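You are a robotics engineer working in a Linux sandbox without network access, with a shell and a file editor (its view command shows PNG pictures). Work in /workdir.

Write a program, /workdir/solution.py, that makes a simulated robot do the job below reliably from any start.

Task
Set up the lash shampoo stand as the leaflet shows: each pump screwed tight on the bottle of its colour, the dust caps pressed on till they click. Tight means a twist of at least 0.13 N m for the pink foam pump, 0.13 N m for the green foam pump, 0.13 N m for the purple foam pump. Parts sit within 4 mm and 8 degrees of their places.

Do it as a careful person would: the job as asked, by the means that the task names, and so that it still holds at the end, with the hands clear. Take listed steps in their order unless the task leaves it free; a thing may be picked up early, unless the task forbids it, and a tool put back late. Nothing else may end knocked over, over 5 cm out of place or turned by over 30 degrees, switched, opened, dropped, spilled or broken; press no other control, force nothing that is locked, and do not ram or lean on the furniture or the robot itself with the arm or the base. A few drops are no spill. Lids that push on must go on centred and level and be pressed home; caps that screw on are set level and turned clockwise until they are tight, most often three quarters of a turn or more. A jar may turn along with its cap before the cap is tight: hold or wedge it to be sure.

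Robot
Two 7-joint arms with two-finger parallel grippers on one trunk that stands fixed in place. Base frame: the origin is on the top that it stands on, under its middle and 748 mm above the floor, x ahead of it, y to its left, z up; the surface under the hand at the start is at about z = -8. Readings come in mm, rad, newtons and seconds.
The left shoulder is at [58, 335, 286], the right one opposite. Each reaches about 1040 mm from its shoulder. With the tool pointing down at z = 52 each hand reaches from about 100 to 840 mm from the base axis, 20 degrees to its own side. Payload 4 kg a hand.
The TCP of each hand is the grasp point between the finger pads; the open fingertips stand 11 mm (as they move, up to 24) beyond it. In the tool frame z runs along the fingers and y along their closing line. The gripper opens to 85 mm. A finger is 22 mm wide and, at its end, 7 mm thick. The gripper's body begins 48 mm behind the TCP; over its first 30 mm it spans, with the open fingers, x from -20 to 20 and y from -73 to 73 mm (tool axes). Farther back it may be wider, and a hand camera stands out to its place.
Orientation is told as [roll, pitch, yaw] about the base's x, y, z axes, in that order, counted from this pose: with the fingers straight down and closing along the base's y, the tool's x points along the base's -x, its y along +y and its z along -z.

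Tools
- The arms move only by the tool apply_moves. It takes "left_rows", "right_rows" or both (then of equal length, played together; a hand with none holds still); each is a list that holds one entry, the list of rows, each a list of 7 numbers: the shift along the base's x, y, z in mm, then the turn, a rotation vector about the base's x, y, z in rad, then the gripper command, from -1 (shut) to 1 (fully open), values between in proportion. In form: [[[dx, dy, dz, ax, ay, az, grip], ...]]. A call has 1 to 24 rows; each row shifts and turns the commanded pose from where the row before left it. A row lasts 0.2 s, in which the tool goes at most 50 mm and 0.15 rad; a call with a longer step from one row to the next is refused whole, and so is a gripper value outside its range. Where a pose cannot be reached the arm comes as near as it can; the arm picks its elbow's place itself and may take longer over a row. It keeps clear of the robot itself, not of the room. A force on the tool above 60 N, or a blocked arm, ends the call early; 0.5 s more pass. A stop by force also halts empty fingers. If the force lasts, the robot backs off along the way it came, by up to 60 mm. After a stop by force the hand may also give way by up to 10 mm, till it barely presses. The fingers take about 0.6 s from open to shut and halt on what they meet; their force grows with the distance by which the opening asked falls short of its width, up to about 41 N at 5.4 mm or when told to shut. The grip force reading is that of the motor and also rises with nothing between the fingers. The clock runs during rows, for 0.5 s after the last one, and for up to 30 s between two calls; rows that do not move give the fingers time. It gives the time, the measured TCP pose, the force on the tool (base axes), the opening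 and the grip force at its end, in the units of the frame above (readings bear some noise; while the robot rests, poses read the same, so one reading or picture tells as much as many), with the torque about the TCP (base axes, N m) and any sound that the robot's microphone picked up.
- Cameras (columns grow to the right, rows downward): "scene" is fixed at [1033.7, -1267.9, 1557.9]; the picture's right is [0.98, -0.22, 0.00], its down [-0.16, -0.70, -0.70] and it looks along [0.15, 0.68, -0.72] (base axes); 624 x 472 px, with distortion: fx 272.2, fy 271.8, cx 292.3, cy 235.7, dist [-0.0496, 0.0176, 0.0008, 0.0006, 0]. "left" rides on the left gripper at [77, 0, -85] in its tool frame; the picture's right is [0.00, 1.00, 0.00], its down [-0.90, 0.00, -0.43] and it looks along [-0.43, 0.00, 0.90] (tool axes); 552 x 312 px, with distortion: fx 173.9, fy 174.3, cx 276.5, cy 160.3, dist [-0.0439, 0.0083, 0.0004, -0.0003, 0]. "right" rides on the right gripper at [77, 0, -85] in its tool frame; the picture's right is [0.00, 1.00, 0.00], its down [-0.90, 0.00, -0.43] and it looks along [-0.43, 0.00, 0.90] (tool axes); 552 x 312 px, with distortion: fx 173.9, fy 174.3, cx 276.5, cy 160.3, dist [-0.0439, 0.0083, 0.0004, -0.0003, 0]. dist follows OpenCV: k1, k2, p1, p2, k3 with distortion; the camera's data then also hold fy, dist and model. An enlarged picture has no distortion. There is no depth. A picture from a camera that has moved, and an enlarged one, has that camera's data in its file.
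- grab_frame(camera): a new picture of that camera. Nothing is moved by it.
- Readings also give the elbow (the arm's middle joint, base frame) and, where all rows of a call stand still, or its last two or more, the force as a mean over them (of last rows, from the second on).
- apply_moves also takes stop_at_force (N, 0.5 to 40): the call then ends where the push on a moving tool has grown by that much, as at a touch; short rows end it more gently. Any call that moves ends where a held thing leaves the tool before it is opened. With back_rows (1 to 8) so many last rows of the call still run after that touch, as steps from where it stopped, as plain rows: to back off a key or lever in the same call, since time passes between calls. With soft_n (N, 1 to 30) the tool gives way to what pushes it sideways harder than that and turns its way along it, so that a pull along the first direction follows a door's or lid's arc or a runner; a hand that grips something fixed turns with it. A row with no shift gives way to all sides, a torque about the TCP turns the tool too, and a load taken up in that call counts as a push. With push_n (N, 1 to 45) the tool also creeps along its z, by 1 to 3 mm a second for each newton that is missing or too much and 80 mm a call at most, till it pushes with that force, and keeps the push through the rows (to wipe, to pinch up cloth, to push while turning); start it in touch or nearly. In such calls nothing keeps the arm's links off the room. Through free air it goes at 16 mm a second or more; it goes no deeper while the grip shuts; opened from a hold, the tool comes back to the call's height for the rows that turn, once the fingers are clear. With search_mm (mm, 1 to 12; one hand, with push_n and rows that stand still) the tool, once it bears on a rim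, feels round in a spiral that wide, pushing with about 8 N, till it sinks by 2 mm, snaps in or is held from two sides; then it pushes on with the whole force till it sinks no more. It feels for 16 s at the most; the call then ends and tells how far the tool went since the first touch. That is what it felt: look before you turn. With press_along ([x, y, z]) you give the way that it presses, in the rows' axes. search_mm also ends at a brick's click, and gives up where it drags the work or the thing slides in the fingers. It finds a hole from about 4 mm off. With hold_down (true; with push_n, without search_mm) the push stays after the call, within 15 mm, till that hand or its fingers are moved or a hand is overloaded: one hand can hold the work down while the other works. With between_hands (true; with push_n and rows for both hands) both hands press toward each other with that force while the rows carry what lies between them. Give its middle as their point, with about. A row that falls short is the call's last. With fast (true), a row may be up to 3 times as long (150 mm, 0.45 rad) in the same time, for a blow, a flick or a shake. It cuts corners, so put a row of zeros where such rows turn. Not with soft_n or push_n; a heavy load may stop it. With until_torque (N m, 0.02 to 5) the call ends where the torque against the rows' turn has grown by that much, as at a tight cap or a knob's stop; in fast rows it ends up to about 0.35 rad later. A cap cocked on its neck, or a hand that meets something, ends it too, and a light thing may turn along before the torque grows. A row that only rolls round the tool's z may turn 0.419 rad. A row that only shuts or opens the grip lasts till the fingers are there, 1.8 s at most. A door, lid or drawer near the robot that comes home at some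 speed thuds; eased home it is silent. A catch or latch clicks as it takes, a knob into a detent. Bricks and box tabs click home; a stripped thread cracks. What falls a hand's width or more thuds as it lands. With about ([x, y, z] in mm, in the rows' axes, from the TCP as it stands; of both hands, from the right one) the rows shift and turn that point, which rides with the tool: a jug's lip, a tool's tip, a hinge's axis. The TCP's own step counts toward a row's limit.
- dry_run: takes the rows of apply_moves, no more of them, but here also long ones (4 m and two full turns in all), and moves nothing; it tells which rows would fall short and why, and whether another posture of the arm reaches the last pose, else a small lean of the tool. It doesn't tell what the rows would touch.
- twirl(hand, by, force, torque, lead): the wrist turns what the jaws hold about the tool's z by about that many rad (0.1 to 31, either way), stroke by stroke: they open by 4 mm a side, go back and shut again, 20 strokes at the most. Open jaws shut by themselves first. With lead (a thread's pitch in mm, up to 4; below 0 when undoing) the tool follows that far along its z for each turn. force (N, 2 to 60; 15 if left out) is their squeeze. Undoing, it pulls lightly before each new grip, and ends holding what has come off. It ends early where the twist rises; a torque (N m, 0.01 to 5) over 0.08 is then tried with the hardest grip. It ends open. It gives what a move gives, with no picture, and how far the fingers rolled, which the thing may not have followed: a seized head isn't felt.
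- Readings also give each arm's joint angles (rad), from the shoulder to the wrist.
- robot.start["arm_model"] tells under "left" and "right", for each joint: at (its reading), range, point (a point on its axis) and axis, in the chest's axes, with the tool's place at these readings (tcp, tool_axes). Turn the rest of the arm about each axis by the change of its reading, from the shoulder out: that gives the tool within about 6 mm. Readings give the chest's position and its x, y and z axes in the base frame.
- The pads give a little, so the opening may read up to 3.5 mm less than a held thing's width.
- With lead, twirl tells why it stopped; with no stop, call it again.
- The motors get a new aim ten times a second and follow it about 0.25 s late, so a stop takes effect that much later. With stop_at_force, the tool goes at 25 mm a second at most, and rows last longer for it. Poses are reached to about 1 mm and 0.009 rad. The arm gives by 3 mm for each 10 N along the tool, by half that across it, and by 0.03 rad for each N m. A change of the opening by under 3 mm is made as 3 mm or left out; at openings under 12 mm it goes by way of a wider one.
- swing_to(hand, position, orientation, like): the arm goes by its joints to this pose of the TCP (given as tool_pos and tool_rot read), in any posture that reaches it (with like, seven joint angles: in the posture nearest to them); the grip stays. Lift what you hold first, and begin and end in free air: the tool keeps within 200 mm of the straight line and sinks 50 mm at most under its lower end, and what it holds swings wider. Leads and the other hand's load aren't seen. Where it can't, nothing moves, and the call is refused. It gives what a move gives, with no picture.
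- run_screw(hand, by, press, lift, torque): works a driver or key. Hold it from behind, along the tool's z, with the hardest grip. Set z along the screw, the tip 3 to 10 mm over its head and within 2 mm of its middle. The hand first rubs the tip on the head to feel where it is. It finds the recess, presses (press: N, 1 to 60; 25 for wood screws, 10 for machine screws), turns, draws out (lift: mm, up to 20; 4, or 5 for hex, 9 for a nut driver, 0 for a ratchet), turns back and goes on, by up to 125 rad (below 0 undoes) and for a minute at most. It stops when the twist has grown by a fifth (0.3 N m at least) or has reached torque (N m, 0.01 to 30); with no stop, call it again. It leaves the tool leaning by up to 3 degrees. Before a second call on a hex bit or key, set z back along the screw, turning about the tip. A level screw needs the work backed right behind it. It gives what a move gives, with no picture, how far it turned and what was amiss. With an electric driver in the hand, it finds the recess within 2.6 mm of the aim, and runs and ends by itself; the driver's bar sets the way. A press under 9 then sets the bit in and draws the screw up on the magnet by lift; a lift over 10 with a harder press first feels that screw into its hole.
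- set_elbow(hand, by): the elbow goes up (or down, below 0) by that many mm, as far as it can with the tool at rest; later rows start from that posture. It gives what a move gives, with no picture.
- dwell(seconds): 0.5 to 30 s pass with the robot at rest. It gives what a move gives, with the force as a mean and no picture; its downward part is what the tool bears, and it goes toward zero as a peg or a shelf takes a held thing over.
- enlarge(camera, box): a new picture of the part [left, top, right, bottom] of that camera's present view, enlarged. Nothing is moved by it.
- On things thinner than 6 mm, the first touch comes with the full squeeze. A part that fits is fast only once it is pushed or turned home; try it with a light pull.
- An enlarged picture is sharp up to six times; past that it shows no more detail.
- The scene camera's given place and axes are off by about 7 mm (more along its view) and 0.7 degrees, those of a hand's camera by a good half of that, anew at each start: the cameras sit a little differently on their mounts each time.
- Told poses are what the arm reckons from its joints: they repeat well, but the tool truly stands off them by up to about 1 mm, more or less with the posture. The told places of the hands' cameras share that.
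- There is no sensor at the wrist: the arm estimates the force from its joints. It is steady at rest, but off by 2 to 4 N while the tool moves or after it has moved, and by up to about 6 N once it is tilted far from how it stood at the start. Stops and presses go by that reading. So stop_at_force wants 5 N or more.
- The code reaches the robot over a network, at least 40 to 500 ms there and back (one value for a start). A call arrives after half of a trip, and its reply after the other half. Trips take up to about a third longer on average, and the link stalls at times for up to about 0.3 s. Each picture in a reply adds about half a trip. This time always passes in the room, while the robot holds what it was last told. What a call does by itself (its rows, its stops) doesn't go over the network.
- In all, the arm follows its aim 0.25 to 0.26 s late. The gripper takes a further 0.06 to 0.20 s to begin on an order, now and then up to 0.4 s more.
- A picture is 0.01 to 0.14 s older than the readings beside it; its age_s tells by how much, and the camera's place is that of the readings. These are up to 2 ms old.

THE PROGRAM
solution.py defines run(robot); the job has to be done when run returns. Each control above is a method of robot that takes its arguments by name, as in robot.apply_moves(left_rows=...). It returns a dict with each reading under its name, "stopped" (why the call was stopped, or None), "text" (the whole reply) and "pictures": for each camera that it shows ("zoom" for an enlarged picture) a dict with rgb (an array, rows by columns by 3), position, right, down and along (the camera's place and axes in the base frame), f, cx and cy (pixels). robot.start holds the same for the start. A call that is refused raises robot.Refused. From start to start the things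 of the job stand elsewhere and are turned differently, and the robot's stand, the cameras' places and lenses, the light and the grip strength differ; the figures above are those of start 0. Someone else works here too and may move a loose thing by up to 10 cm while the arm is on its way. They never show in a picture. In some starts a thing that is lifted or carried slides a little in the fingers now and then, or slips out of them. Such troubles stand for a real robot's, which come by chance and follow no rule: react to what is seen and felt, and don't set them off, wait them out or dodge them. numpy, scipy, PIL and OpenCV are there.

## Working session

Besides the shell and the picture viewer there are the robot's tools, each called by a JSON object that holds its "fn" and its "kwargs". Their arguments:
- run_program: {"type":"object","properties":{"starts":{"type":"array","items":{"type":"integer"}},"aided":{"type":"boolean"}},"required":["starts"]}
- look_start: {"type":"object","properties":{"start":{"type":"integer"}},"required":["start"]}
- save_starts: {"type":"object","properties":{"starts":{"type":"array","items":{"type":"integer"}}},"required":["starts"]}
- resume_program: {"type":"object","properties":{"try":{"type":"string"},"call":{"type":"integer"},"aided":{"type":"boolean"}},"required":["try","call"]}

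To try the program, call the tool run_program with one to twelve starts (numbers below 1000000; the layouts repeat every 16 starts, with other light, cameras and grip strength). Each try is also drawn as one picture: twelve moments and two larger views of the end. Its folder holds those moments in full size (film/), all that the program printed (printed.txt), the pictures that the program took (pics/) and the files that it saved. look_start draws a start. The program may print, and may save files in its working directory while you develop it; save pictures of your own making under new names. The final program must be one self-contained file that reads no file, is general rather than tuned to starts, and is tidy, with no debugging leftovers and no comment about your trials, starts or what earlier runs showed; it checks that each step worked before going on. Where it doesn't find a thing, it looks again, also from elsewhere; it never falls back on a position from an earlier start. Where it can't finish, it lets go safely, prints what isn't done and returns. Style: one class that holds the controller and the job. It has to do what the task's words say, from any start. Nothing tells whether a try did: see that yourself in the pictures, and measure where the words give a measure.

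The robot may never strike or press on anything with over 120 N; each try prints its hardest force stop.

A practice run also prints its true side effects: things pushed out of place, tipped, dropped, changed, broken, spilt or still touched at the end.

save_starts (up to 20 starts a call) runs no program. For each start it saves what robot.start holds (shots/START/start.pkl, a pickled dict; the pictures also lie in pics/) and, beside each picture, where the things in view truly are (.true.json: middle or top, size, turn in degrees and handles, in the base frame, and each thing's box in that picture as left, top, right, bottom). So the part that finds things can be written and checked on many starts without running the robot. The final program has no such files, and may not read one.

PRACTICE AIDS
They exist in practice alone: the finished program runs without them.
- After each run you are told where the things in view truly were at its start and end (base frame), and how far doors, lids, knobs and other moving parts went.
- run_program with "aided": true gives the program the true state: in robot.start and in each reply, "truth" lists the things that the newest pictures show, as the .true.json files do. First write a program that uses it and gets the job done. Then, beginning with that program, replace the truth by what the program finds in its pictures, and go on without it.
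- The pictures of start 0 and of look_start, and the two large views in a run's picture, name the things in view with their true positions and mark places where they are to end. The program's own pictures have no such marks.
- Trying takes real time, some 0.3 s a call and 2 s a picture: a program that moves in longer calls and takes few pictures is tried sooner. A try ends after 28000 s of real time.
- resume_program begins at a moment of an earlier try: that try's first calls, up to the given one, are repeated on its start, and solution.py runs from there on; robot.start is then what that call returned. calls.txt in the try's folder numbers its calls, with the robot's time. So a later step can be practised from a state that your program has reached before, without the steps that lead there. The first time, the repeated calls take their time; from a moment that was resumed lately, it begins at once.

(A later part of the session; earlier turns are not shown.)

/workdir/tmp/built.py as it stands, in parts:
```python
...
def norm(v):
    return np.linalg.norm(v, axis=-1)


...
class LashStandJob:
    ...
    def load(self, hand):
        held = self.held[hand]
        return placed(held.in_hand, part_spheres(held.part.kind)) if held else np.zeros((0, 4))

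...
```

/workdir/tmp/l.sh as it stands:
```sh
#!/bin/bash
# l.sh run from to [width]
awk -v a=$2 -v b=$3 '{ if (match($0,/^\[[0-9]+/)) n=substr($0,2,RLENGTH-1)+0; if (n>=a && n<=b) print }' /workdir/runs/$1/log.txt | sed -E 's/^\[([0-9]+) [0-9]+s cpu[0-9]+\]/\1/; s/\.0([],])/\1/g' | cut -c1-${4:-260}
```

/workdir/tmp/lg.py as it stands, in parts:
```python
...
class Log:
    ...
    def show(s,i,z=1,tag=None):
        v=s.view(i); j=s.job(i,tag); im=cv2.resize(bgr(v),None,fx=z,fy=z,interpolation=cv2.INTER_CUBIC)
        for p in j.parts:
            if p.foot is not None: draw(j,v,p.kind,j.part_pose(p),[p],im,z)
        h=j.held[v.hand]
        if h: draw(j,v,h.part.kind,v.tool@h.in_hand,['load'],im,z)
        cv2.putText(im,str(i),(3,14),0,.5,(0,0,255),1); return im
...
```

```bash
cd /workdir; tmp/l.sh 040_start113 596 660 250 | head -24; echo; tmp/l.sh 040_start117 984 1460 200 | grep -v "dry run\|stand moved 0\|jaws" | head -120
```

```text
597 confirm 0.45 moved [-1.   0.5 -0.2] err [-0.2  1.2 -0.5] tilt 109/109 yaw 150.0
603 jaws 27.0 36.6 73.6
607 hold slid 1.2 scores 0.42 0.43 w 36.6 err [-0.4  1.3 -0.9] tilt 110/109 yaw 150.0
607 carry left
614  FORCED DROP green pump [532.7  -6.8 150.1] [-0.5 -0.2  0.9]
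615     ! ['heard: thud, thud'] [524.9, 1.8, 168.7] [1.1, -0.5, -1.4]
Setback: the green pump slipped out of the fingers.
616 back_off
617 == install green pump
617 locate green pump
628  search green pump 4 [(0.07, [274, 93, 76], 1.0), (0.06, [464, -168, 20], 0.0), (0.05, [460, -161, 17], -0.6), (0.04, [537, -72, 14], -0.5)] TRUE [([664, -572, -727], 90)]
628  search green pump 4 [(0.12, [454, -150, 45], 0.5), (0.11, [265, 100, 69], 0.9), (0.08, [455, -148, 36], -0.8), (0.08, [446, -167, 24], -0.7)] TRUE [([664, -572, -727], 90)]
635  recognise green pump 4.0 [633, 635] False 0.01 col 0.30 std 0.78 [ 437.4 -150.9   45.2] moved [-16.7  -0.4   0.7] err [-223.8  412.2  765.5] tilt 54/90 yaw 146.0
635  search green pump 2 [] TRUE [([664, -572, -727], 90)]
639  recognise green pump 4.0 [637, 639] False 0.08 col 1.00 std 1.00 [264.2  89.2  67.5] moved [ -0.4 -10.6  -1.2] err [-396.9  664.7  783.9] tilt 23/90 yaw 146.0
639  search green pump 2 [(0.06, [249, 99, 79], 1.0)] TRUE [([664, -572, -727], 90)]
643  recognise green pump 4.0 [641, 643] False 0.09 col 1.00 std 1.00 [271.4 103.5  72.9] moved [-2.4 10.3 -3.3] err [-392.6  675.5  788.4] tilt 0/90 yaw 146.0
643  search green pump 2 [(0.06, [256, 95, 76], 1.0)] TRUE [([664, -572, -727], 90)]
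647  recognise green pump 4.0 [645, 647] False 0.01 col 0.30 std 0.92 [ 447.7 -154.3   34.8] moved [-7.  -6.3 -1.3] err [-208.8  420.7  770. ] tilt 136/90 yaw 146.0
647  search green pump 2 [] TRUE [([664, -572, -727], 90)]
647  survey_table
650      posture off [0.19, 0.05, 0.09, -0, 0.05, 0.02, -0.12] [-2.8  0.4 -2.6  2.   0.2  1.5  2.8]
656      posture off [0.15, 0.04, 0.07, -0, 0.04, 0.02, -0.09] [-1.9  0.3 -2.5  2.   0.2  1.5  2.5]

984 == install purple pump
984 locate purple pump
996  search purple pump 4 [(0.16, [536, 246, 26], -0.3), (0.11, [680, -72, 26], -0.4), (0.1, [683, -75, 22], -0.2), (0.04, [364, 119, 83], 1.0)] TRUE [([524, 242, 30], 106)]
996  search purple pump 4 [(0.11, [679, -64, 27], -0.5), (0.07, [640, -21, 48], -0.0), (0.06, [351, 101, 71], 0.9), (0.06, [663, -35, 44], 0.3)] TRUE [([524, 242, 30], 106)]
1000  recognise purple pump 4.0 [998, 1000] False 0.13 col 1.00 std 0.63 [535.4 245.6  26.5] moved [-0.4  0.   0.3] err [ 1.2 -0.8 -0.3] tilt 106/106 yaw -51.0
1000  search purple pump 2 [(0.13, [535, 246, 26], -0.3), (0.04, [554, 239, 45], -1.0), (0.01, [528, 261, 82], 1.0)] TRUE [([524, 242, 30], 106)]
1000  recognise purple pump 2.0 [998, 1000] False 0.13 col 1.00 std 0.63 [535.3 245.6  26.5] moved [-0.  -0.   0.1] err [ 1.2 -0.8 -0.3] tilt 106/106 yaw -51.0
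1006  recognise purple pump 4.0 [1004, 1006] False 0.01 col 0.30 std 1.00 [689.7 -85.2  27.5] moved [ 10.1 -13.2   1.5] err [ 158.1 -333.8    3.1] tilt 119/106 yaw -51.0
1006  search purple pump 2 [] TRUE [([524, 242, 30], 106)]
1010  recognise purple pump 4.0 [1008, 1010] False 0.01 col 0.30 std 1.00 [679.5 -75.7  21.2] moved [-3.  -0.8 -0.5] err [ 150.2 -327.6   -6.7] tilt 101/106 yaw -51.0
1010  search purple pump 2 [] TRUE [([524, 242, 30], 106)]
1014  recognise purple pump 4.0 [1012, 1014] False 0.02 col 0.41 std 1.00 [593.5  61.6  81.4] moved [-5.1 12.1 -4. ] err [  69.5 -180.4   39.9] tilt 0/106 yaw -51.0
1014  search purple pump 2 [(0.13, [613, 37, 75], 1.0)] TRUE [([524, 242, 30], 106)]
1014  recognise purple pump 2.0 [1012, 1014] True 0.20 col 1.00 std 1.00 [611.6  35.9  75.8] moved [-1.5 -1.   1. ] err [  87.1 -206.4   34.3] tilt 3/106 yaw -51.0
1014 grasp left st77 sl0 side1 d6 c4.5 [ 1.9  1.2 95. ]
1018 confirm 0.15 moved [-0.6 -2.8 -1. ] err [  86.5 -209.3   33.3] tilt 3/106 yaw -51.0
Setback: the purple pump is no longer where it was.
1018 back_off
1019 == install purple pump
1019 locate purple pump
1024  recognise purple pump 4.0 [1022, 1024] False 0.17 col 1.00 std 1.00 [610.7  34.   73.1] moved [-0.9 -1.8 -2.7] err [  86.7 -208.    31.6] tilt 0/106 yaw -51.0
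1024  search purple pump 2 [(0.09, [612, 31, 76], 1.0), (0.04, [611, 32, 45], -1.0)] TRUE [([524, 242, 30], 106)]
1033  search purple pump 4 [(0.16, [611, 35, 70], 1.0), (0.1, [547, 257, 19], -0.4), (0.05, [534, 229, 20], -0.2), (0.05, [374, 86, 77], 1.0)] TRUE [([524, 242, 30], 106)]
1033  search purple pump 4 [(0.09, [527, 228, 43], -0.1), (0.07, [619, 26, 106], 0.9), (0.07, [406, 128, 104], -0.2), (0.07, [618, 44, 111], -0.9)] TRUE [([524, 242, 30], 106)]
1037  recognise purple pump 4.0 [1035, 1037] False 0.11 col 1.00 std 1.00 [612.   36.3  66. ] moved [ 1.3  1.4 -4.1] err [  88.  -205.7   24.5] tilt 0/106 yaw -51.0
1037  search purple pump 2 [(0.05, [612, 41, 78], 1.0)] TRUE [([524, 242, 30], 106)]
1041  recognise purple pump 4.0 [1039, 1041] False 0.10 col 0.74 std 1.00 [550.7 252.1  19.6] moved [ 3.4 -5.1  0.5] err [16.6  5.7 -7. ] tilt 107/106 yaw -51.0
1041  search purple pump 2 [(0.13, [542, 249, 22], -0.3), (0.07, [542, 250, 18], 0.1), (0.05, [560, 220, 18], 0.1), (0.04, [553, 229, 25], -0.4)] TRUE [([524, 242, 30], 106)]
1041  recognise purple pump 2.0 [1039, 1041] False 0.14 col 1.00 std 1.00 [544.  249.7  22.1] moved [1.6 0.8 0. ] err [ 9.9  3.3 -4.5] tilt 107/106 yaw -51.0
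1045  recognise purple pump 4.0 [1043, 1045] False 0.02 col 0.30 std 0.57 [528.5 230.1  45.6] moved [1.  2.4 2.4] err [ -6.8 -13.1  14. ] tilt 82/106 yaw -51.0
1045  search purple pump 2 [(0.17, [535, 246, 26], -0.3), (0.04, [534, 261, 47], -1.0), (0.02, [538, 268, 77], 1.0)] TRUE [([524, 242, 30], 106)]
1045  recognise purple pump 2.0 [1043, 1045] False 0.17 col 1.00 std 0.71 [535.5 245.8  25.7] moved [0.1 0.  0.1] err [ 1.4 -0.6 -1. ] tilt 107/106 yaw -51.0
1049  recognise purple pump 4.0 [1047, 1049] False 0.04 col 1.00 std 1.00 [615.   24.9 100.8] moved [-4.1 -1.  -5.2] err [  96.  -220.6   61.1] tilt 32/106 yaw -51.0
1049  search purple pump 2 [(0.12, [610, 32, 76], 1.0), (0.03, [612, 32, 49], -1.0)] TRUE [([524, 242, 30], 106)]
1049  recognise purple pump 2.0 [1047, 1049] False 0.17 col 1.00 std 1.00 [610.4  31.8  77.3] moved [ 0.  -0.2  1.1] err [  86.4 -210.2   35.8] tilt 0/106 yaw -51.0
1049  survey_table
1102      posture off [0.19, 0.04, 0.09, -0, 0.05, 0.02, -0.11] [-2.8  0.4 -2.6  2.   0.2  1.5  2.8]
1109      posture off [0.16, 0.04, 0.07, -0, 0.04, 0.02, -0.09] [-1.9  0.3 -2.5  2.   0.2  1.5  2.5]
1150  search purple pump 32 [(0.15, [610, 34, 71], 1.0), (0.15, [535, 246, 24], -0.3), (0.06, [619, -4, 22], -0.1), (0.04, [639, 18, 30], -0.4)] TRUE [([524, 242, 30], 106)]
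1150  search purple pump 32 [(0.07, [528, 246, 24], -0.4), (0.06, [614, 38, 46], 0.1), (0.06, [339, -31, 64], -0.9), (0.06, [353, 114, 74], 0.9)] TRUE [([524, 242, 30], 106)]
1154  recognise purple pump 4.0 [1152, 1154] False 0.17 col 1.00 std 1.00 [607.9  32.8  75.1] moved [-1.9 -1.4  3.7] err [  83.9 -209.2   33.6] tilt 0/106 yaw -51.0
1154  search purple pump 2 [(0.12, [608, 33, 76], 1.0), (0.02, [617, 39, 50], -1.0)] TRUE [([524, 242, 30], 106)]
1162  recognise purple pump 4.0 [1160, 1162] False 0.16 col 1.00 std 0.64 [535.1 245.8  26.3] moved [ 0.1 -0.1  1.8] err [ 1.  -0.6 -0.5] tilt 106/106 yaw -51.0
1162  search purple pump 2 [(0.17, [535, 246, 23], -0.2), (0.03, [543, 251, 49], -1.0), (0.02, [570, 242, 83], 1.0), (0.01, [534, 248, 78], 1.0)] TRUE [([524, 242, 30], 106)]
1162  recognise purple pump 2.0 [1160, 1162] False 0.16 col 1.00 std 0.87 [535.4 245.7  23.2] moved [0.1 0.  0.5] err [ 1.1 -1.  -4.7] tilt 100/106 yaw -51.0
1166  recognise purple pump 4.0 [1164, 1166] False 0.09 col 1.00 std 1.00 [607.9  41.   80.6] moved [ 4.2  1.5 -3.6] err [  83.9 -201.    39.1] tilt 0/106 yaw -51.0
1166  search purple pump 2 [(0.12, [611, 34, 72], 1.0), (0.06, [611, 32, 51], -1.0)] TRUE [([524, 242, 30], 106)]
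1166  recognise purple pump 2.0 [1164, 1166] False 0.18 col 1.00 std 1.00 [611.8  33.5  72.4] moved [ 1.  -0.9 -0.1] err [  87.8 -208.5   30.9] tilt 0/106 yaw -51.0
1170  recognise purple pump 4.0 [1168, 1170] False 0.03 col 0.30 std 1.00 [616.1  -5.4  21.2] moved [-3.  -1.4 -0.7] err [  80.7 -246.9   -7. ] tilt 99/106 yaw -51.0
1170  search purple pump 2 [(0.06, [613, 33, 81], 1.0)] TRUE [([524, 242, 30], 106)]
1170  recognise purple pump 2.0 [1168, 1170] False 0.08 col 1.00 std 1.00 [613.   32.9  80.6] moved [-0.  -0.1 -0. ] err [  89.  -209.1   39.1] tilt 0/106 yaw -51.0
1180  search purple pump 4 [(0.16, [536, 246, 26], -0.3), (0.06, [538, 243, 22], 0.2), (0.03, [537, 252, 47], -1.0), (0.01, [545, 258, 83], 1.0)] TRUE [([524, 242, 30], 106)]
1180  search purple pump 4 [(0.09, [486, 270, 102], 0.8), (0.06, [485, 278, 115], 0.3), (0.05, [479, 265, 108], -0.7), (0.05, [507, 258, 69], 0.7)] TRUE [([524, 242, 30], 106)]
1184  recognise purple pump 4.0 [1182, 1184] False 0.16 col 1.00 std 0.71 [534.8 246.2  25.6] moved [-1.2  0.3 -0.5] err [ 0.7 -0.2 -1.3] tilt 106/106 yaw -51.0
1184  search purple pump 2 [(0.17, [535, 246, 25], -0.2), (0.05, [556, 254, 43], -1.0), (0.02, [582, 261, 80], 1.0)] TRUE [([524, 242, 30], 106)]
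1184  recognise purple pump 2.0 [1182, 1184] False 0.16 col 1.00 std 0.71 [534.8 246.2  25.6] moved [ 0.1 -0.1  0.9] err [ 0.7 -0.2 -1.3] tilt 106/106 yaw -51.0
1188  recognise purple pump 4.0 [1186, 1188] False 0.01 col 0.30 std 0.50 [490.  271.6 102.2] moved [4.1 1.9 0.2] err [-33.9  21.2  64.4] tilt 47/106 yaw -51.0
1188  search purple pump 2 [(0.16, [536, 246, 27], -0.3), (0.11, [537, 246, 19], 0.1), (0.05, [536, 249, 51], -1.0), (0.02, [508, 257, 79], 1.0)] TRUE [([524, 242, 30], 106)]
1188  recognise purple pump 2.0 [1186, 1188] False 0.17 col 1.00 std 0.56 [534.9 245.9  28.2] moved [-0.6  0.1  1.6] err [ 0.8 -0.5  1.6] tilt 107/106 yaw -51.0
1193  recognise purple pump 4.0 [1190, 1193] False 0.04 col 1.00 std 1.00 [544.  241.4  16.4] moved [ 6.4 -2.  -5.8] err [ 11.8  -8.6 -13.6] tilt 90/106 yaw -51.0
1193  search purple pump 2 [(0.18, [537, 247, 25], -0.3), (0.04, [538, 247, 44], -1.0), (0.03, [494, 225, 82], 1.0), (0.02, [545, 272, 78], 1.0)] TRUE [([524, 242, 30], 106)]
1193  recognise purple pump 2.0 [1190, 1193] False 0.16 col 1.00 std 0.60 [535.4 245.7  26.6] moved [-1.3 -0.9  1.6] err [ 1.2 -0.7 -0.3] tilt 106/106 yaw -51.0
1197  recognise purple pump 4.0 [1195, 1197] False 0.01 col 0.30 std 0.50 [481.  275.8 114.1] moved [-3.7 -2.3 -0.5] err [-40.2  44.3  80.6] tilt 72/106 yaw -51.0
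1197  search purple pump 2 [(0.24, [535, 246, 24], -0.2), (0.06, [535, 252, 44], -1.0), (0.02, [558, 272, 82], 1.0), (0.02, [523, 252, 78], 1.0)] TRUE [([524, 242, 30], 106)]
1197  recognise purple pump 2.0 [1195, 1197] True 0.22 col 1.00 std 0.69 [535.1 246.2  25.8] moved [-0.2  0.1  1.6] err [ 1.  -0.4 -1.1] tilt 106/106 yaw -51.0
1197 grasp left st38 sl102 side-1 d16 c4.9 [ 0.  0. 50.]
1201 confirm 0.27 moved [ 0.1 -0.1  0.1] err [ 1.2 -0.4 -1.1] tilt 106/106 yaw -51.0
1203    ! ['stopped in row 4 (left hand): F'] [510, 234.9, 66] [0.2, 0.6, 2.5]
1204    ! ['stopped in row 2 (left hand): F'] [510.3, 234.7, 66] [0.2, 0.8, 1.6]
Setback: the fingers met something on their way to the purple pump.
1204 back_off
1205 == install purple pump
1205 locate purple pump
1210  recognise purple pump 4.0 [1208, 1210] False 0.19 col 1.00 std 0.68 [534.7 246.3  25.9] moved [-0.6  0.3  0.1] err [ 0.5 -0.1 -1.1] tilt 105/106 yaw -51.0
1210  search purple pump 2 [(0.18, [535, 246, 25], -0.3), (0.03, [551, 255, 42], -1.0), (0.01, [570, 265, 80], 1.0)] TRUE [([524, 242, 30], 106)]
1219  search purple pump 4 [(0.18, [536, 246, 25], -0.3), (0.09, [644, -8, 24], -0.1), (0.04, [370, 111, 81], 1.0), (0.04, [619, 51, 47], -1.0)] TRUE [([524, 242, 30], 106)]
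1219  search purple pump 4 [(0.13, [642, 36, 53], 0.2), (0.13, [652, -12, 31], -0.6), (0.12, [580, 52, 114], 0.5), (0.12, [628, 5, 40], -0.8)] TRUE [([524, 242, 30], 106)]
1223  recognise purple pump 4.0 [1221, 1223] False 0.12 col 1.00 std 0.63 [535.4 245.5  26.5] moved [-0.2  0.   1. ] err [ 1.3 -0.8 -0.3] tilt 106/106 yaw -51.0
1223  search purple pump 2 [(0.14, [540, 248, 25], -0.3), (0.03, [536, 255, 46], -1.0), (0.01, [535, 266, 83], 1.0)] TRUE [([524, 242, 30], 106)]
1223  recognise purple pump 2.0 [1221, 1223] False 0.14 col 1.00 std 0.83 [539.6 247.5  24.5] moved [-0.1 -0.1 -0.1] err [ 5.6  1.1 -2.1] tilt 107/106 yaw -51.0
1227  recognise purple pump 4.0 [1225, 1227] False 0.04 col 1.00 std 1.00 [634.   30.   53.3] moved [-7.5 -6.5  0.1] err [ 117.8 -220.4   24.2] tilt 94/106 yaw -51.0
1227  search purple pump 2 [(0.07, [607, 29, 85], 1.0)] TRUE [([524, 242, 30], 106)]
1227  recognise purple pump 2.0 [1225, 1227] False 0.08 col 1.00 std 1.00 [606.8  29.5  84.9] moved [ 0.1  0.1 -0.1] err [  82.8 -212.5   43.4] tilt 0/106 yaw -51.0
1231  recognise purple pump 4.0 [1229, 1231] False 0.00 col 0.30 std 0.54 [652.3 -14.9  30.1] moved [ 0.2 -2.4 -1. ] err [ 124.6 -248.1    6.6] tilt 125/106 yaw -51.0
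1231  search purple pump 2 [] TRUE [([524, 242, 30], 106)]
1235  recognise purple pump 4.0 [1233, 1235] False 0.03 col 0.67 std 1.00 [576.9  52.6 113.2] moved [-2.8  0.4 -0.4] err [  43.5 -194.3   78.7] tilt 67/106 yaw -51.0
1235  search purple pump 2 [(0.11, [610, 39, 74], 1.0)] TRUE [([524, 242, 30], 106)]
1235  recognise purple pump 2.0 [1233, 1235] False 0.18 col 1.00 std 1.00 [609.8  39.1  74.8] moved [0.  0.3 1.3] err [  85.8 -202.9   33.3] tilt 0/106 yaw -51.0
1235  survey_table
1289      posture off [0.19, 0.04, 0.09, -0, 0.05, 0.02, -0.12] [-2.8  0.4 -2.6  2.   0.2  1.5  2.8]
1295      posture off [0.15, 0.04, 0.08, -0, 0.04, 0.02, -0.08] [-1.9  0.3 -2.5  2.   0.2  1.5  2.5]
1336  search purple pump 32 [(0.15, [535, 246, 25], -0.3), (0.14, [610, 34, 72], 1.0), (0.06, [616, -4, 26], -0.1), (0.03, [534, 252, 22], 0.1)] TRUE [([524, 242, 30], 106)]
1336  search purple pump 32 [(0.08, [530, 245, 26], -0.3), (0.07, [350, 127, 107], -0.7), (0.06, [348, 90, 108], -0.9), (0.06, [607, 47, 95], -0.0)] TRUE [([524, 242, 30], 106)]
1343  recognise purple pump 4.0 [1341, 1343] False 0.16 col 1.00 std 0.65 [535.1 245.9  26.2] moved [-0.2 -0.1  0.9] err [ 1.  -0.6 -0.6] tilt 106/106 yaw -51.0
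1343  search purple pump 2 [(0.17, [535, 246, 23], -0.2), (0.04, [544, 251, 50], -1.0), (0.02, [570, 242, 83], 1.0), (0.01, [536, 243, 81], 1.0)] TRUE [([524, 242, 30], 106)]
1343  recognise purple pump 2.0 [1341, 1343] False 0.17 col 1.00 std 0.94 [535.2 245.7  22.6] moved [-0.1 -0.1  0. ] err [ 0.9 -1.  -5.3] tilt 101/106 yaw -51.0
1348  recognise purple pump 4.0 [1345, 1348] False 0.19 col 1.00 std 1.00 [610.5  34.3  71.7] moved [ 0.9 -0.   0. ] err [  86.5 -207.7   30.2] tilt 0/106 yaw -51.0
1348  search purple pump 2 [] TRUE [([524, 242, 30], 106)]
1354  recognise purple pump 4.0 [1352, 1354] False 0.15 col 1.00 std 0.65 [535.  245.8  26.3] moved [5.2 0.7 0.2] err [ 0.9 -0.6 -0.5] tilt 106/106 yaw -51.0
1354  search purple pump 2 [(0.14, [540, 248, 24], -0.3), (0.04, [541, 264, 52], -1.0), (0.01, [529, 261, 83], 1.0)] TRUE [([524, 242, 30], 106)]
1360  recognise purple pump 4.0 [1358, 1360] False 0.01 col 0.30 std 1.00 [619.2  -9.7  25.6] moved [ 3.1 -5.4 -0.8] err [  83.7 -251.5   -3.3] tilt 96/106 yaw -51.0
1360  search purple pump 2 [(0.1, [610, 39, 83], 1.0)] TRUE [([524, 242, 30], 106)]
1360  recognise purple pump 2.0 [1358, 1360] False 0.12 col 1.00 std 1.00 [609.7  39.6  83.4] moved [0.1 0.3 0.6] err [  85.7 -202.4   41.9] tilt 0/106 yaw -51.0
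1370  search purple pump 4 [(0.13, [537, 245, 23], -0.2), (0.04, [540, 247, 42], -1.0), (0.03, [570, 221, 20], 0.2), (0.02, [537, 273, 80], 1.0)] TRUE [([524, 242, 30], 106)]
1370  search purple pump 4 [(0.08, [538, 251, 35], -0.8), (0.06, [486, 271, 104], 0.8), (0.05, [477, 269, 106], -0.9), (0.04, [533, 254, 44], 0.1)] TRUE [([524, 242, 30], 106)]
1374  recognise purple pump 4.0 [1372, 1374] False 0.14 col 1.00 std 0.63 [535.2 246.4  26.3] moved [-1.8  1.7  3. ] err [ 1.  -0.1 -0.6] tilt 106/106 yaw -51.0
1374  search purple pump 2 [(0.16, [535, 246, 26], -0.3), (0.07, [556, 253, 46], -1.0), (0.03, [585, 259, 78], 1.0)] TRUE [([524, 242, 30], 106)]
1374  recognise purple pump 2.0 [1372, 1374] False 0.15 col 1.00 std 0.65 [535.1 246.3  26.2] moved [0.1 0.  0.2] err [ 0.9 -0.1 -0.7] tilt 106/106 yaw -51.0
1378  recognise purple pump 4.0 [1376, 1378] False 0.05 col 1.00 std 1.00 [548.9 248.   33.5] moved [10.7 -3.1 -1. ] err [18.8  7.6 13.1] tilt 147/106 yaw -51.0
1378  search purple pump 2 [(0.16, [534, 246, 23], -0.4), (0.09, [531, 248, 18], 0.0), (0.02, [542, 246, 44], -1.0), (0.01, [505, 250, 86], 1.0)] TRUE [([524, 242, 30], 106)]
1378  recognise purple pump 2.0 [1376, 1378] False 0.19 col 1.00 std 0.64 [535.3 246.1  26.4] moved [0.9 0.1 3.7] err [ 1.2 -0.4 -0.3] tilt 107/106 yaw -51.0
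Setback: the purple pump is nowhere to be seen.
1378 back_off
1379 == install purple pump
1379 locate purple pump
1388  search purple pump 4 [(0.17, [536, 246, 26], -0.3), (0.13, [673, -84, 30], -0.1), (0.11, [662, 16, 21], -0.6), (0.1, [678, -73, 29], -0.3)] TRUE [([524, 242, 30], 106)]
1388  search purple pump 4 [(0.16, [624, 29, 52], 0.2), (0.15, [644, 40, 34], 0.5), (0.13, [649, 26, 42], -0.9), (0.1, [353, 101, 72], 0.9)] TRUE [([524, 242, 30], 106)]
1393  recognise purple pump 4.0 [1391, 1393] False 0.19 col 1.00 std 0.75 [535.8 246.2  25.2] moved [ 0.1  0.6 -1.1] err [ 1.7 -0.3 -1.6] tilt 106/106 yaw -51.0
1393  search purple pump 2 [(0.2, [536, 246, 25], -0.3), (0.03, [546, 250, 40], -1.0), (0.01, [548, 255, 82], 1.0), (0.01, [521, 221, 80], 1.0)] TRUE [([524, 242, 30], 106)]
1393  recognise purple pump 2.0 [1391, 1393] False 0.19 col 1.00 std 0.75 [535.8 246.2  25.2] moved [ 0.  -0.2  0.7] err [ 1.7 -0.3 -1.6] tilt 106/106 yaw -51.0
```

```bash
cd /workdir; cat > tmp/moves.py <<'EOF'
import pickle,sys,numpy as np
for run in sys.argv[1:]:
    f=open(f'/workdir/runs/{run}/log.pkl','rb'); last={}
    while True:
        try: tag,n,d=pickle.load(f)
        except Exception: break
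        if tag!='view': continue
        for t in d['truth']:
            k=t['name']
            if 'cap' in k or 'brush' in k or 'foam pump' in k or 'foamer bottle' in k: continue
            c=np.array(t['centre'])
            if k in last and (np.linalg.norm(c-last[k][0])>2.5 or abs(t.get('yaw',0)-last[k][1])>1.5): print(run,k,'between',last[k][2],n,c-last[k][0],t.get('yaw',0)-last[k][1])
            last[k]=c,t.get('yaw',0),n
EOF
python3 tmp/moves.py $(ls runs | grep -E '^(040|037|034)_')
```

```text
034_start65 peg between 827 846 [-72. -68.   0.] 0.0
034_start65 peg between 846 1021 [72. 68.  0.] 0.0
034_start65 peg between 1021 1040 [-72. -68.   0.] 0.0
034_start65 peg between 1040 1077 [72. 68.  0.] 0.0
034_start68 foamer stand between 192 195 [-33.  15.   0.] 15.0
034_start68 foamer stand between 196 198 [-2.  1.  0.] 2.0
034_start71 foamer stand between 306 317 [-1. -3.  0.] 2.0
034_start71 foamer stand between 517 605 [4. 2. 0.] 0.0
034_start71 pump tray between 966 977 [-3.  0.  0.] 1.0
037_start102 foamer stand between 309 322 [-3. -2.  0.] 2.0
037_start102 lash shampoo stand leaflet between 596 606 [-2.  2.  0.] 1.0
040_start117 pump tray between 695 704 [-48.   0.  27.] 0.0
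040_start117 foamer stand between 704 712 [ 2. -7.  0.] -1.0
040_start117 pump tray between 704 712 [ 15. -65. -27.] 20.0
040_start117 lash shampoo stand leaflet between 704 712 [-4.  0.  0.] 2.0
040_start117 pump tray between 970 980 [10.  2. 10.] 1.0
040_start117 foamer stand between 980 989 [  5. -16.   0.] 0.0
040_start117 pump tray between 980 989 [  4. -11. -10.] 5.0
040_start118 foamer stand between 1115 1127 [-6. -8.  0.] 6.0
040_start118 foamer stand between 1131 1141 [-2. -3.  0.] 2.0
040_start118 foamer stand between 1232 1244 [-8. -8.  0.] 8.0
040_start118 bottle tray between 1232 1244 [ -4. -14.   0.] 4.0
040_start118 foamer stand between 1248 1261 [-3. -6.  0.] 3.0
040_start118 bottle tray between 1248 1261 [-2. -8.  0.] 1.0
040_start118 foamer stand between 1829 1841 [-2. -2.  0.] 2.0
040_start118 bottle tray between 1829 1841 [-2. -5.  0.] 1.0
040_start118 bottle tray between 1930 1940 [-4. -3.  0.] -1.0
```

```bash
cd /workdir; tmp/l.sh 040_start117 677 716 220 | grep -v search; tmp/l.sh 040_start117 962 982 220| grep -v search; cat tmp/pm.py; python3 tmp/pm.py 040_start117 690 712
```

```text
677 == install green pump
677 locate green pump
691  recognise green pump 4.0 [688, 691] True 0.32 col 1.00 std 1.00 [482.3 358.3  22.2] moved [-0.5  0.1 -0.2] err [ 0.9 -0.2  0.2] tilt 90/90 yaw -97.0
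691 grasp left st77 sl102 side1 d16 c3.7 [-50.   0.  50.]
695 confirm 0.36 moved [ 0.5 -0.4 -0.1] err [ 1.4 -0.6  0. ] tilt 90/90 yaw -97.0
700 jaws 27.0 38.0 36.4
704 hold slid 1.0 scores 0.12 0.12 w 38.3 err [ 1.8 -0.   0.6] tilt 90/90 yaw -97.0
704 carry left
704 set_down left
712  hold slid 10.5 scores 0.19 0.33 w 36.3 err [ 1.7  1.7 -3.2] tilt 98/97 yaw 160.0
714     ! ['stopped in row 4 (left hand): F'] [478.9, 195.1, 34.4] [1.4, 1.5, 0.3]
715     ! ['stopped in row 2 (left hand): F'] [478.1, 194.7, 34.5] [0.2, 0.5, -0.3]
715  let_go left
963  recognise purple pump 4.0 [961, 963] True 0.29 col 1.00 std 1.00 [532.3 298.7  25.8] moved [-0.4  0.2  0.9] err [ 1.3  0.5 -1. ] tilt 106/106 yaw -72.0
963 grasp right st38 sl138 side1 d16 c5.9 [ -0. -25.  50.]
970 confirm 0.16 moved [0.1 0.2 0. ] err [ 1.4  0.7 -1. ] tilt 106/106 yaw -72.0
976 jaws -5.5 5.0 34.7
980 hold slid 1.4 scores 0.11 0.13 w 5.0 err [ 0.5  0.3 -0.6] tilt 106/106 yaw -72.0
980 set_down right
981  FORCED DROP purple pump [535.4 247.8  74.7] [ 0.9  0.4 -0.3]
Setback: the purple pump slipped out of the fingers.
import sys,glob,cv2,numpy as np,os
run=sys.argv[1]; a,b=int(sys.argv[2]),int(sys.argv[3]); kind=sys.argv[4] if len(sys.argv)>4 else 'zoom'
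F=sorted([(int(os.path.basename(f).split('_')[0]),f) for f in glob.glob(f'/workdir/runs/{run}/pics/*_{kind}.png')])
F=[x for x in F if a<=x[0]<=b]; print([x[0] for x in F]); F=F[:12]
I=[]
for n,f in F:
    im=cv2.resize(cv2.imread(f),(414,234),interpolation=cv2.INTER_AREA); cv2.putText(im,str(n),(3,14),0,.5,(0,0,255),1); I.append(im)
while len(I)%3: I.append(I[0]*0)
cv2.imwrite('/workdir/tmp/m.png',np.vstack([np.hstack(I[k:k+3]) for k in range(0,len(I),3)]))
[691, 701, 705]
```

View /workdir/tmp/m.png

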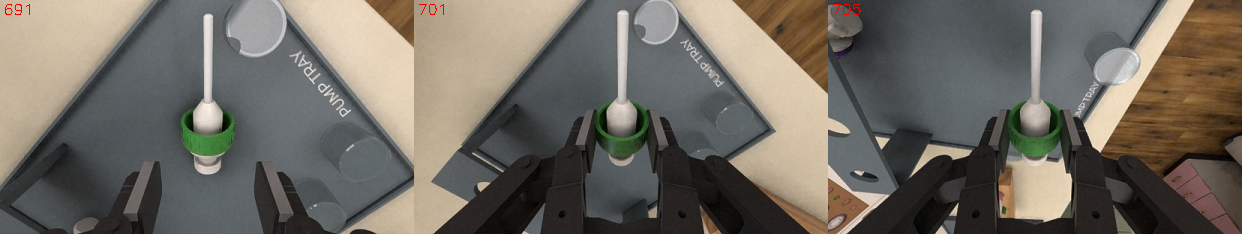

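```bash
cd /workdir; cat > tmp/sh.py <<'EOF'
exec(open('/workdir/tmp/lg.py').read())
I=[]; L=None
for a in sys.argv[1:]:
    if 'start' in a: L=Log(a); continue
    i=min(L.raw,key=lambda k:abs(k-int(a))); I.append(cv2.resize(L.show(i),(480,272),interpolation=cv2.INTER_AREA))
while len(I)%3: I.append(I[0]*0)
cv2.imwrite('/workdir/tmp/m.png',np.vstack([np.hstack(I[k:k+3]) for k in range(0,len(I),3)]))
EOF
python3 tmp/sh.py 040_start117 688 695 704 961 970 980
```

```text
(no output)
```

View /workdir/tmp/m.png

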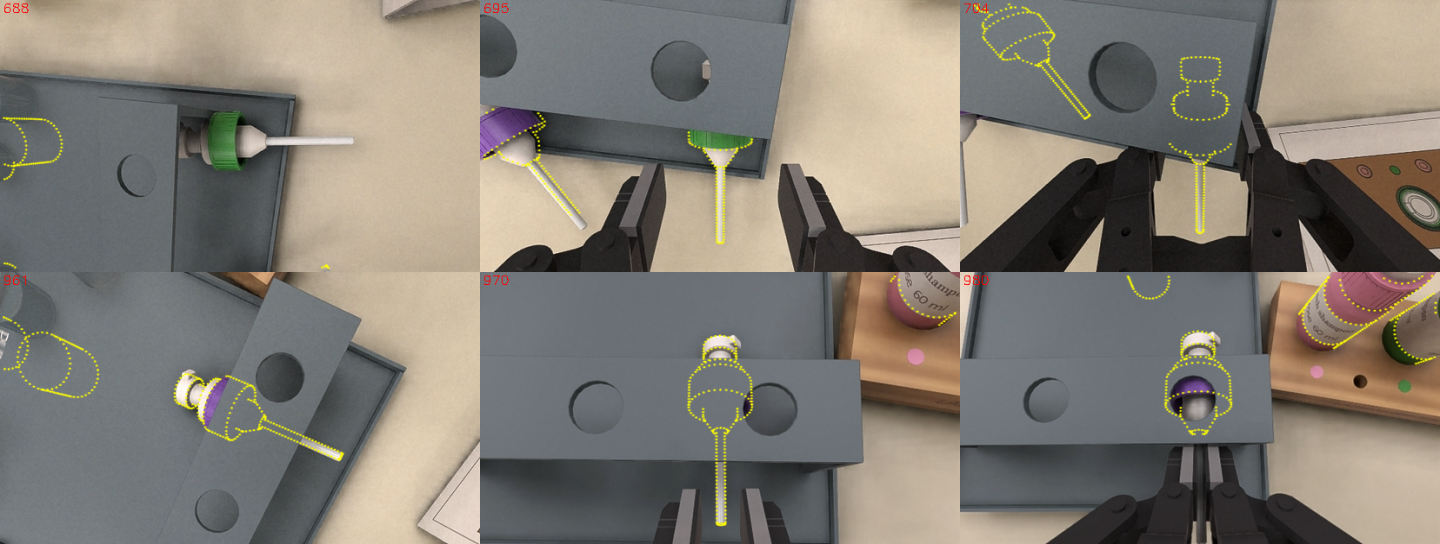

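```bash
cd /workdir; cat > tmp/b.sh <<'EOF'
#!/bin/bash
# brief log
/workdir/tmp/l.sh $1 $2 $3 ${4:-170} | grep -vE " search |False|posture off|back_off|locate |stand moved [01]\.|dry run|twist|stroke|let_go|carry " | sed -E 's/ +/ /g; s/stopped in row [0-9]+ \((l|r)[a-z]+ hand\)/\1/; s/col 1.00 //; s/std 1.00 //; s/\[[0-9]+, [0-9]+\] True//; s/ moved \[[^]]*\]//; s/ yaw [-0-9.]+//'
EOF
chmod +x tmp/b.sh; tmp/b.sh 040_start117 1394 1451 | head -30; echo;  grep -E "Setback|FORCED|==|left the tool" runs/040_start118/log.txt | sed -E 's/^\[([0-9]+) [0-9]+s cpu[0-9]+\]/\1/' | cut -c1-110 | awk '$1>900 || f {f=1; print}' | head -40
```

```text
1398 recognise purple pump 2.0  0.22 [610.1 35. 77. ] err [ 86.1 -207. 35.5] tilt 0/106
1398 grasp left st77 sl0 side1 d6 c4.8 [ 0. 0. 95.]
1403 confirm 0.14 err [ 86.4 -209.6 34.2] tilt 0/106
1409 jaws 27.0 39.6 37.8
1411 hold slid 1.7 scores 0.06 0.15 w 39.6 err [ 85.9 -206.3 131.1] tilt 1/106
1414 hold slid 1.6 scores 0.04 0.14 w 39.6 err [ 79.8 -190.5 141.4] tilt 1/106
1432 hold slid 2.2 scores 0.06 0.16 w 39.6 err [ 86.5 -207.9 139.9] tilt 2/106
1433 insert left
1437 ! ['l: F'] [611.4, 32.4, 115.1] [-1, 1.2, 1.7]
1438 ! ['l: F'] [611.5, 32.4, 115.1] [-1.3, 1.4, 1.8]
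1440 hold slid 10.3 scores 0.13 0.20 w 39.3 err [ 87.3 -208.6 53.1] tilt 3/106
Setback: the purple pump or the stand has shifted.
1442 == install purple pump
1445 hold slid 1.1 scores 0.08 0.15 w 39.3 err [ 86.4 -207.9 142.2] tilt 0/106
1446 insert left
Setback: the purple pump met nothing where its seat should be.
1451 == install purple pump
1451 set_down left

Setback: the pink pump slipped out of the fingers.
443 == install pink pump
Setback: the left arm found no way out to its side.
501 == install pink pump
773 == install green pump
946 == install cap
971  FORCED DROP cap [410.2  56.7 165.4] [0. 0. 1.]
Setback: the cap slipped out of the fingers.
974 == install cap
Setback: the cap does not sit in its place.
1276 == install cap
1310  FORCED DROP cap [385.4  54.5 176.7] [0.2 0.4 0.9]
Setback: the cap slipped out of the fingers.
1313 == install cap
Setback: found no way to grip the cap.
1336 == install cap
1358  FORCED DROP cap [478.9  66.1  73.4] [ 0. -0.  1.]
Setback: the cap slipped out of the fingers.
1361 == install cap
Setback: the cap is no longer where it was.
1387 == install cap
Setback: the cap met nothing where its seat should be.
1434 == install cap
Setback: the cap met nothing where its seat should be.
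1443 == install cap
Setback: the fingers did not close on the cap.
1483 == install cap
Setback: the cap met nothing where its seat should be.
1670 == install cap
Setback: the cap met nothing where its seat should be.
1705 == install cap
Setback: the cap is no longer where it was.
1753 == install cap
Setback: the cap met nothing where its seat should be.
1953 == install cap
Setback: the cap met nothing where its seat should be.
1962 == install cap
Setback: the cap met nothing where its seat should be.
2008 == install cap
Setback: the cap met nothing where its seat should be.
```

```bash
cd /workdir; tmp/b.sh 040_start118 974 1276 150| head -70
```

```text
974 == install cap
1000 survey_table
1115 recognise cap 2.0  0.27 col 1.25 [395.8 125. 12.8] err [-3.4 -0.1 3.6] tilt 86/90
1115 nudge cap
1120 jaws 1.0 0.0 30.1
1131 recognise cap 4.0  0.24 col 0.96 [380. 106.5 8.9] err [-0.6 -0.1 -0.1] tilt 90/90
1131 nudge cap
1134 jaws 1.0 0.0 30.9
1136 ! ['l: F'] [406.5, 116.8, 40] [0.6, -2.8, 2]
1168 recognise cap 4.0  0.24 col 1.25 [384.3 36.6 83.9] err [ 12. -66.5 71.5] tilt 5/90
1168 grasp left st21 sl12 side1 d10 c3.7 [ 1.7 0.7 45. ]
1172 confirm 0.07 err [ 12.2 -68. 71.7] tilt 5/90
1178 jaws 30.5 38.4 37.5
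1180 hold slid 1.2 scores 0.13 0.19 w 38.4 err [ 15.1 -65.4 117.3] tilt 4/90
1183 hold slid 0.8 scores 0.11 0.20 w 38.4 err [ 26.2 -50.1 149.5] tilt 1/90
1196 hold slid 8.5 scores 0.13 0.20 w 38.4 err [ 11.6 -68.8 153. ] tilt 19/90
1200 hold slid 1.0 scores 0.14 0.19 w 38.4 err [ 12. -66.9 148.9] tilt 0/90
1201 insert left
1205 ! ['l: F'] [385.1, 35.9, 118.8] [-0.8, -2, 1.5]
1206 ! ['l: F'] [385.1, 35.7, 118.7] [-0.6, -1.6, 0.6]
1232 recognise cap 4.0  0.31 col 1.25 [369.6 99.6 9.7] err [-0.8 -0.4 0.9] tilt 93/90
1232 nudge cap
1237 jaws 1.0 0.0 30.6
1248 recognise cap 4.0  0.28 col 1.25 [348.7 84.3 8.3] err [-0.5 0.2 -0.6] tilt 92/90
1248 nudge cap
1253 jaws 1.0 0.0 30.2
1254 ! ['l: F'] [364.5, 111.1, 42.8] [0, 0.1, 1.1]
1256 ! ['l: F'] [357.7, 102.1, 39.8] [0.7, -0.7, 1.2]
1265 recognise cap 4.0  0.25 col 1.16 [340.8 71.6 9. ] err [ 0.2 -0.2 -0. ] tilt 90/90
1265 nudge cap
1271 jaws 1.0 0.0 26.4
Setback: the cap does not sit in its place.
1276 == install cap
```

```bash
cd /workdir; python3 tmp/sh.py 040_start118 1113 1115 1127 1230 1246 1265; for r in runs/03[457]_* runs/040_*; do awk '/ grasp /{for(i=1;i<=NF;i++) if($i ~ /^st[0-9]/) st=$i} / jaws /{j=$(NF-2)" "$(NF-1); pend=1} / hold slid/{ if(pend) print st,j; pend=0}' $r/log.txt; done | sort -k1,1 -k2,2n -k3,3n | awk '{k=$1" "$2; a[k]=a[k]" "$3; n[k]++} END{for(k in a){m=split(a[k],v," "); if(m>14) print k,"n",m,":",v[1],v[2],v[3],v[4],"..",v[int(m/2)],"..",v[m-7],v[m-6],v[m-5],v[m-4],v[m-3],v[m-2],v[m-1],v[m]; else print k,":",a[k]}}'
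```

```text
st62 30.0 n 124 : 38.4 38.4 38.8 38.8 .. 39.6 .. 40.0 40.0 40.0 40.0 40.0 40.0 40.1 40.1
st40 30.0 :  39.3
st38 -5.5 n 28 : 4.7 4.7 4.7 4.8 .. 4.8 .. 4.8 4.8 4.9 4.9 4.9 4.9 5.0 5.0
st109 10.5 :  20.5 20.8 20.8 20.9
st15 -5.5 :  4.7 4.8 4.8 4.8
st62 1.0 n 44 : 10.1 10.1 10.2 10.2 .. 12.5 .. 12.9 12.9 12.9 13.2 13.2 13.2 13.3 13.3
st15 -1.0 :  5.9
st54 0.5 :  9.7 9.7 9.7 9.9 9.9 9.9 9.9 10.0
st13 30.5 :  33.6
st77 27.0 n 143 : 35.8 35.8 35.8 35.9 .. 36.5 .. 37.0 37.0 37.0 37.0 37.0 38.0 39.6 40.0
st21 30.5 n 94 : 33.6 33.6 33.6 33.8 .. 34.4 .. 34.9 34.9 34.9 35.0 35.0 35.1 36.5 38.4
```

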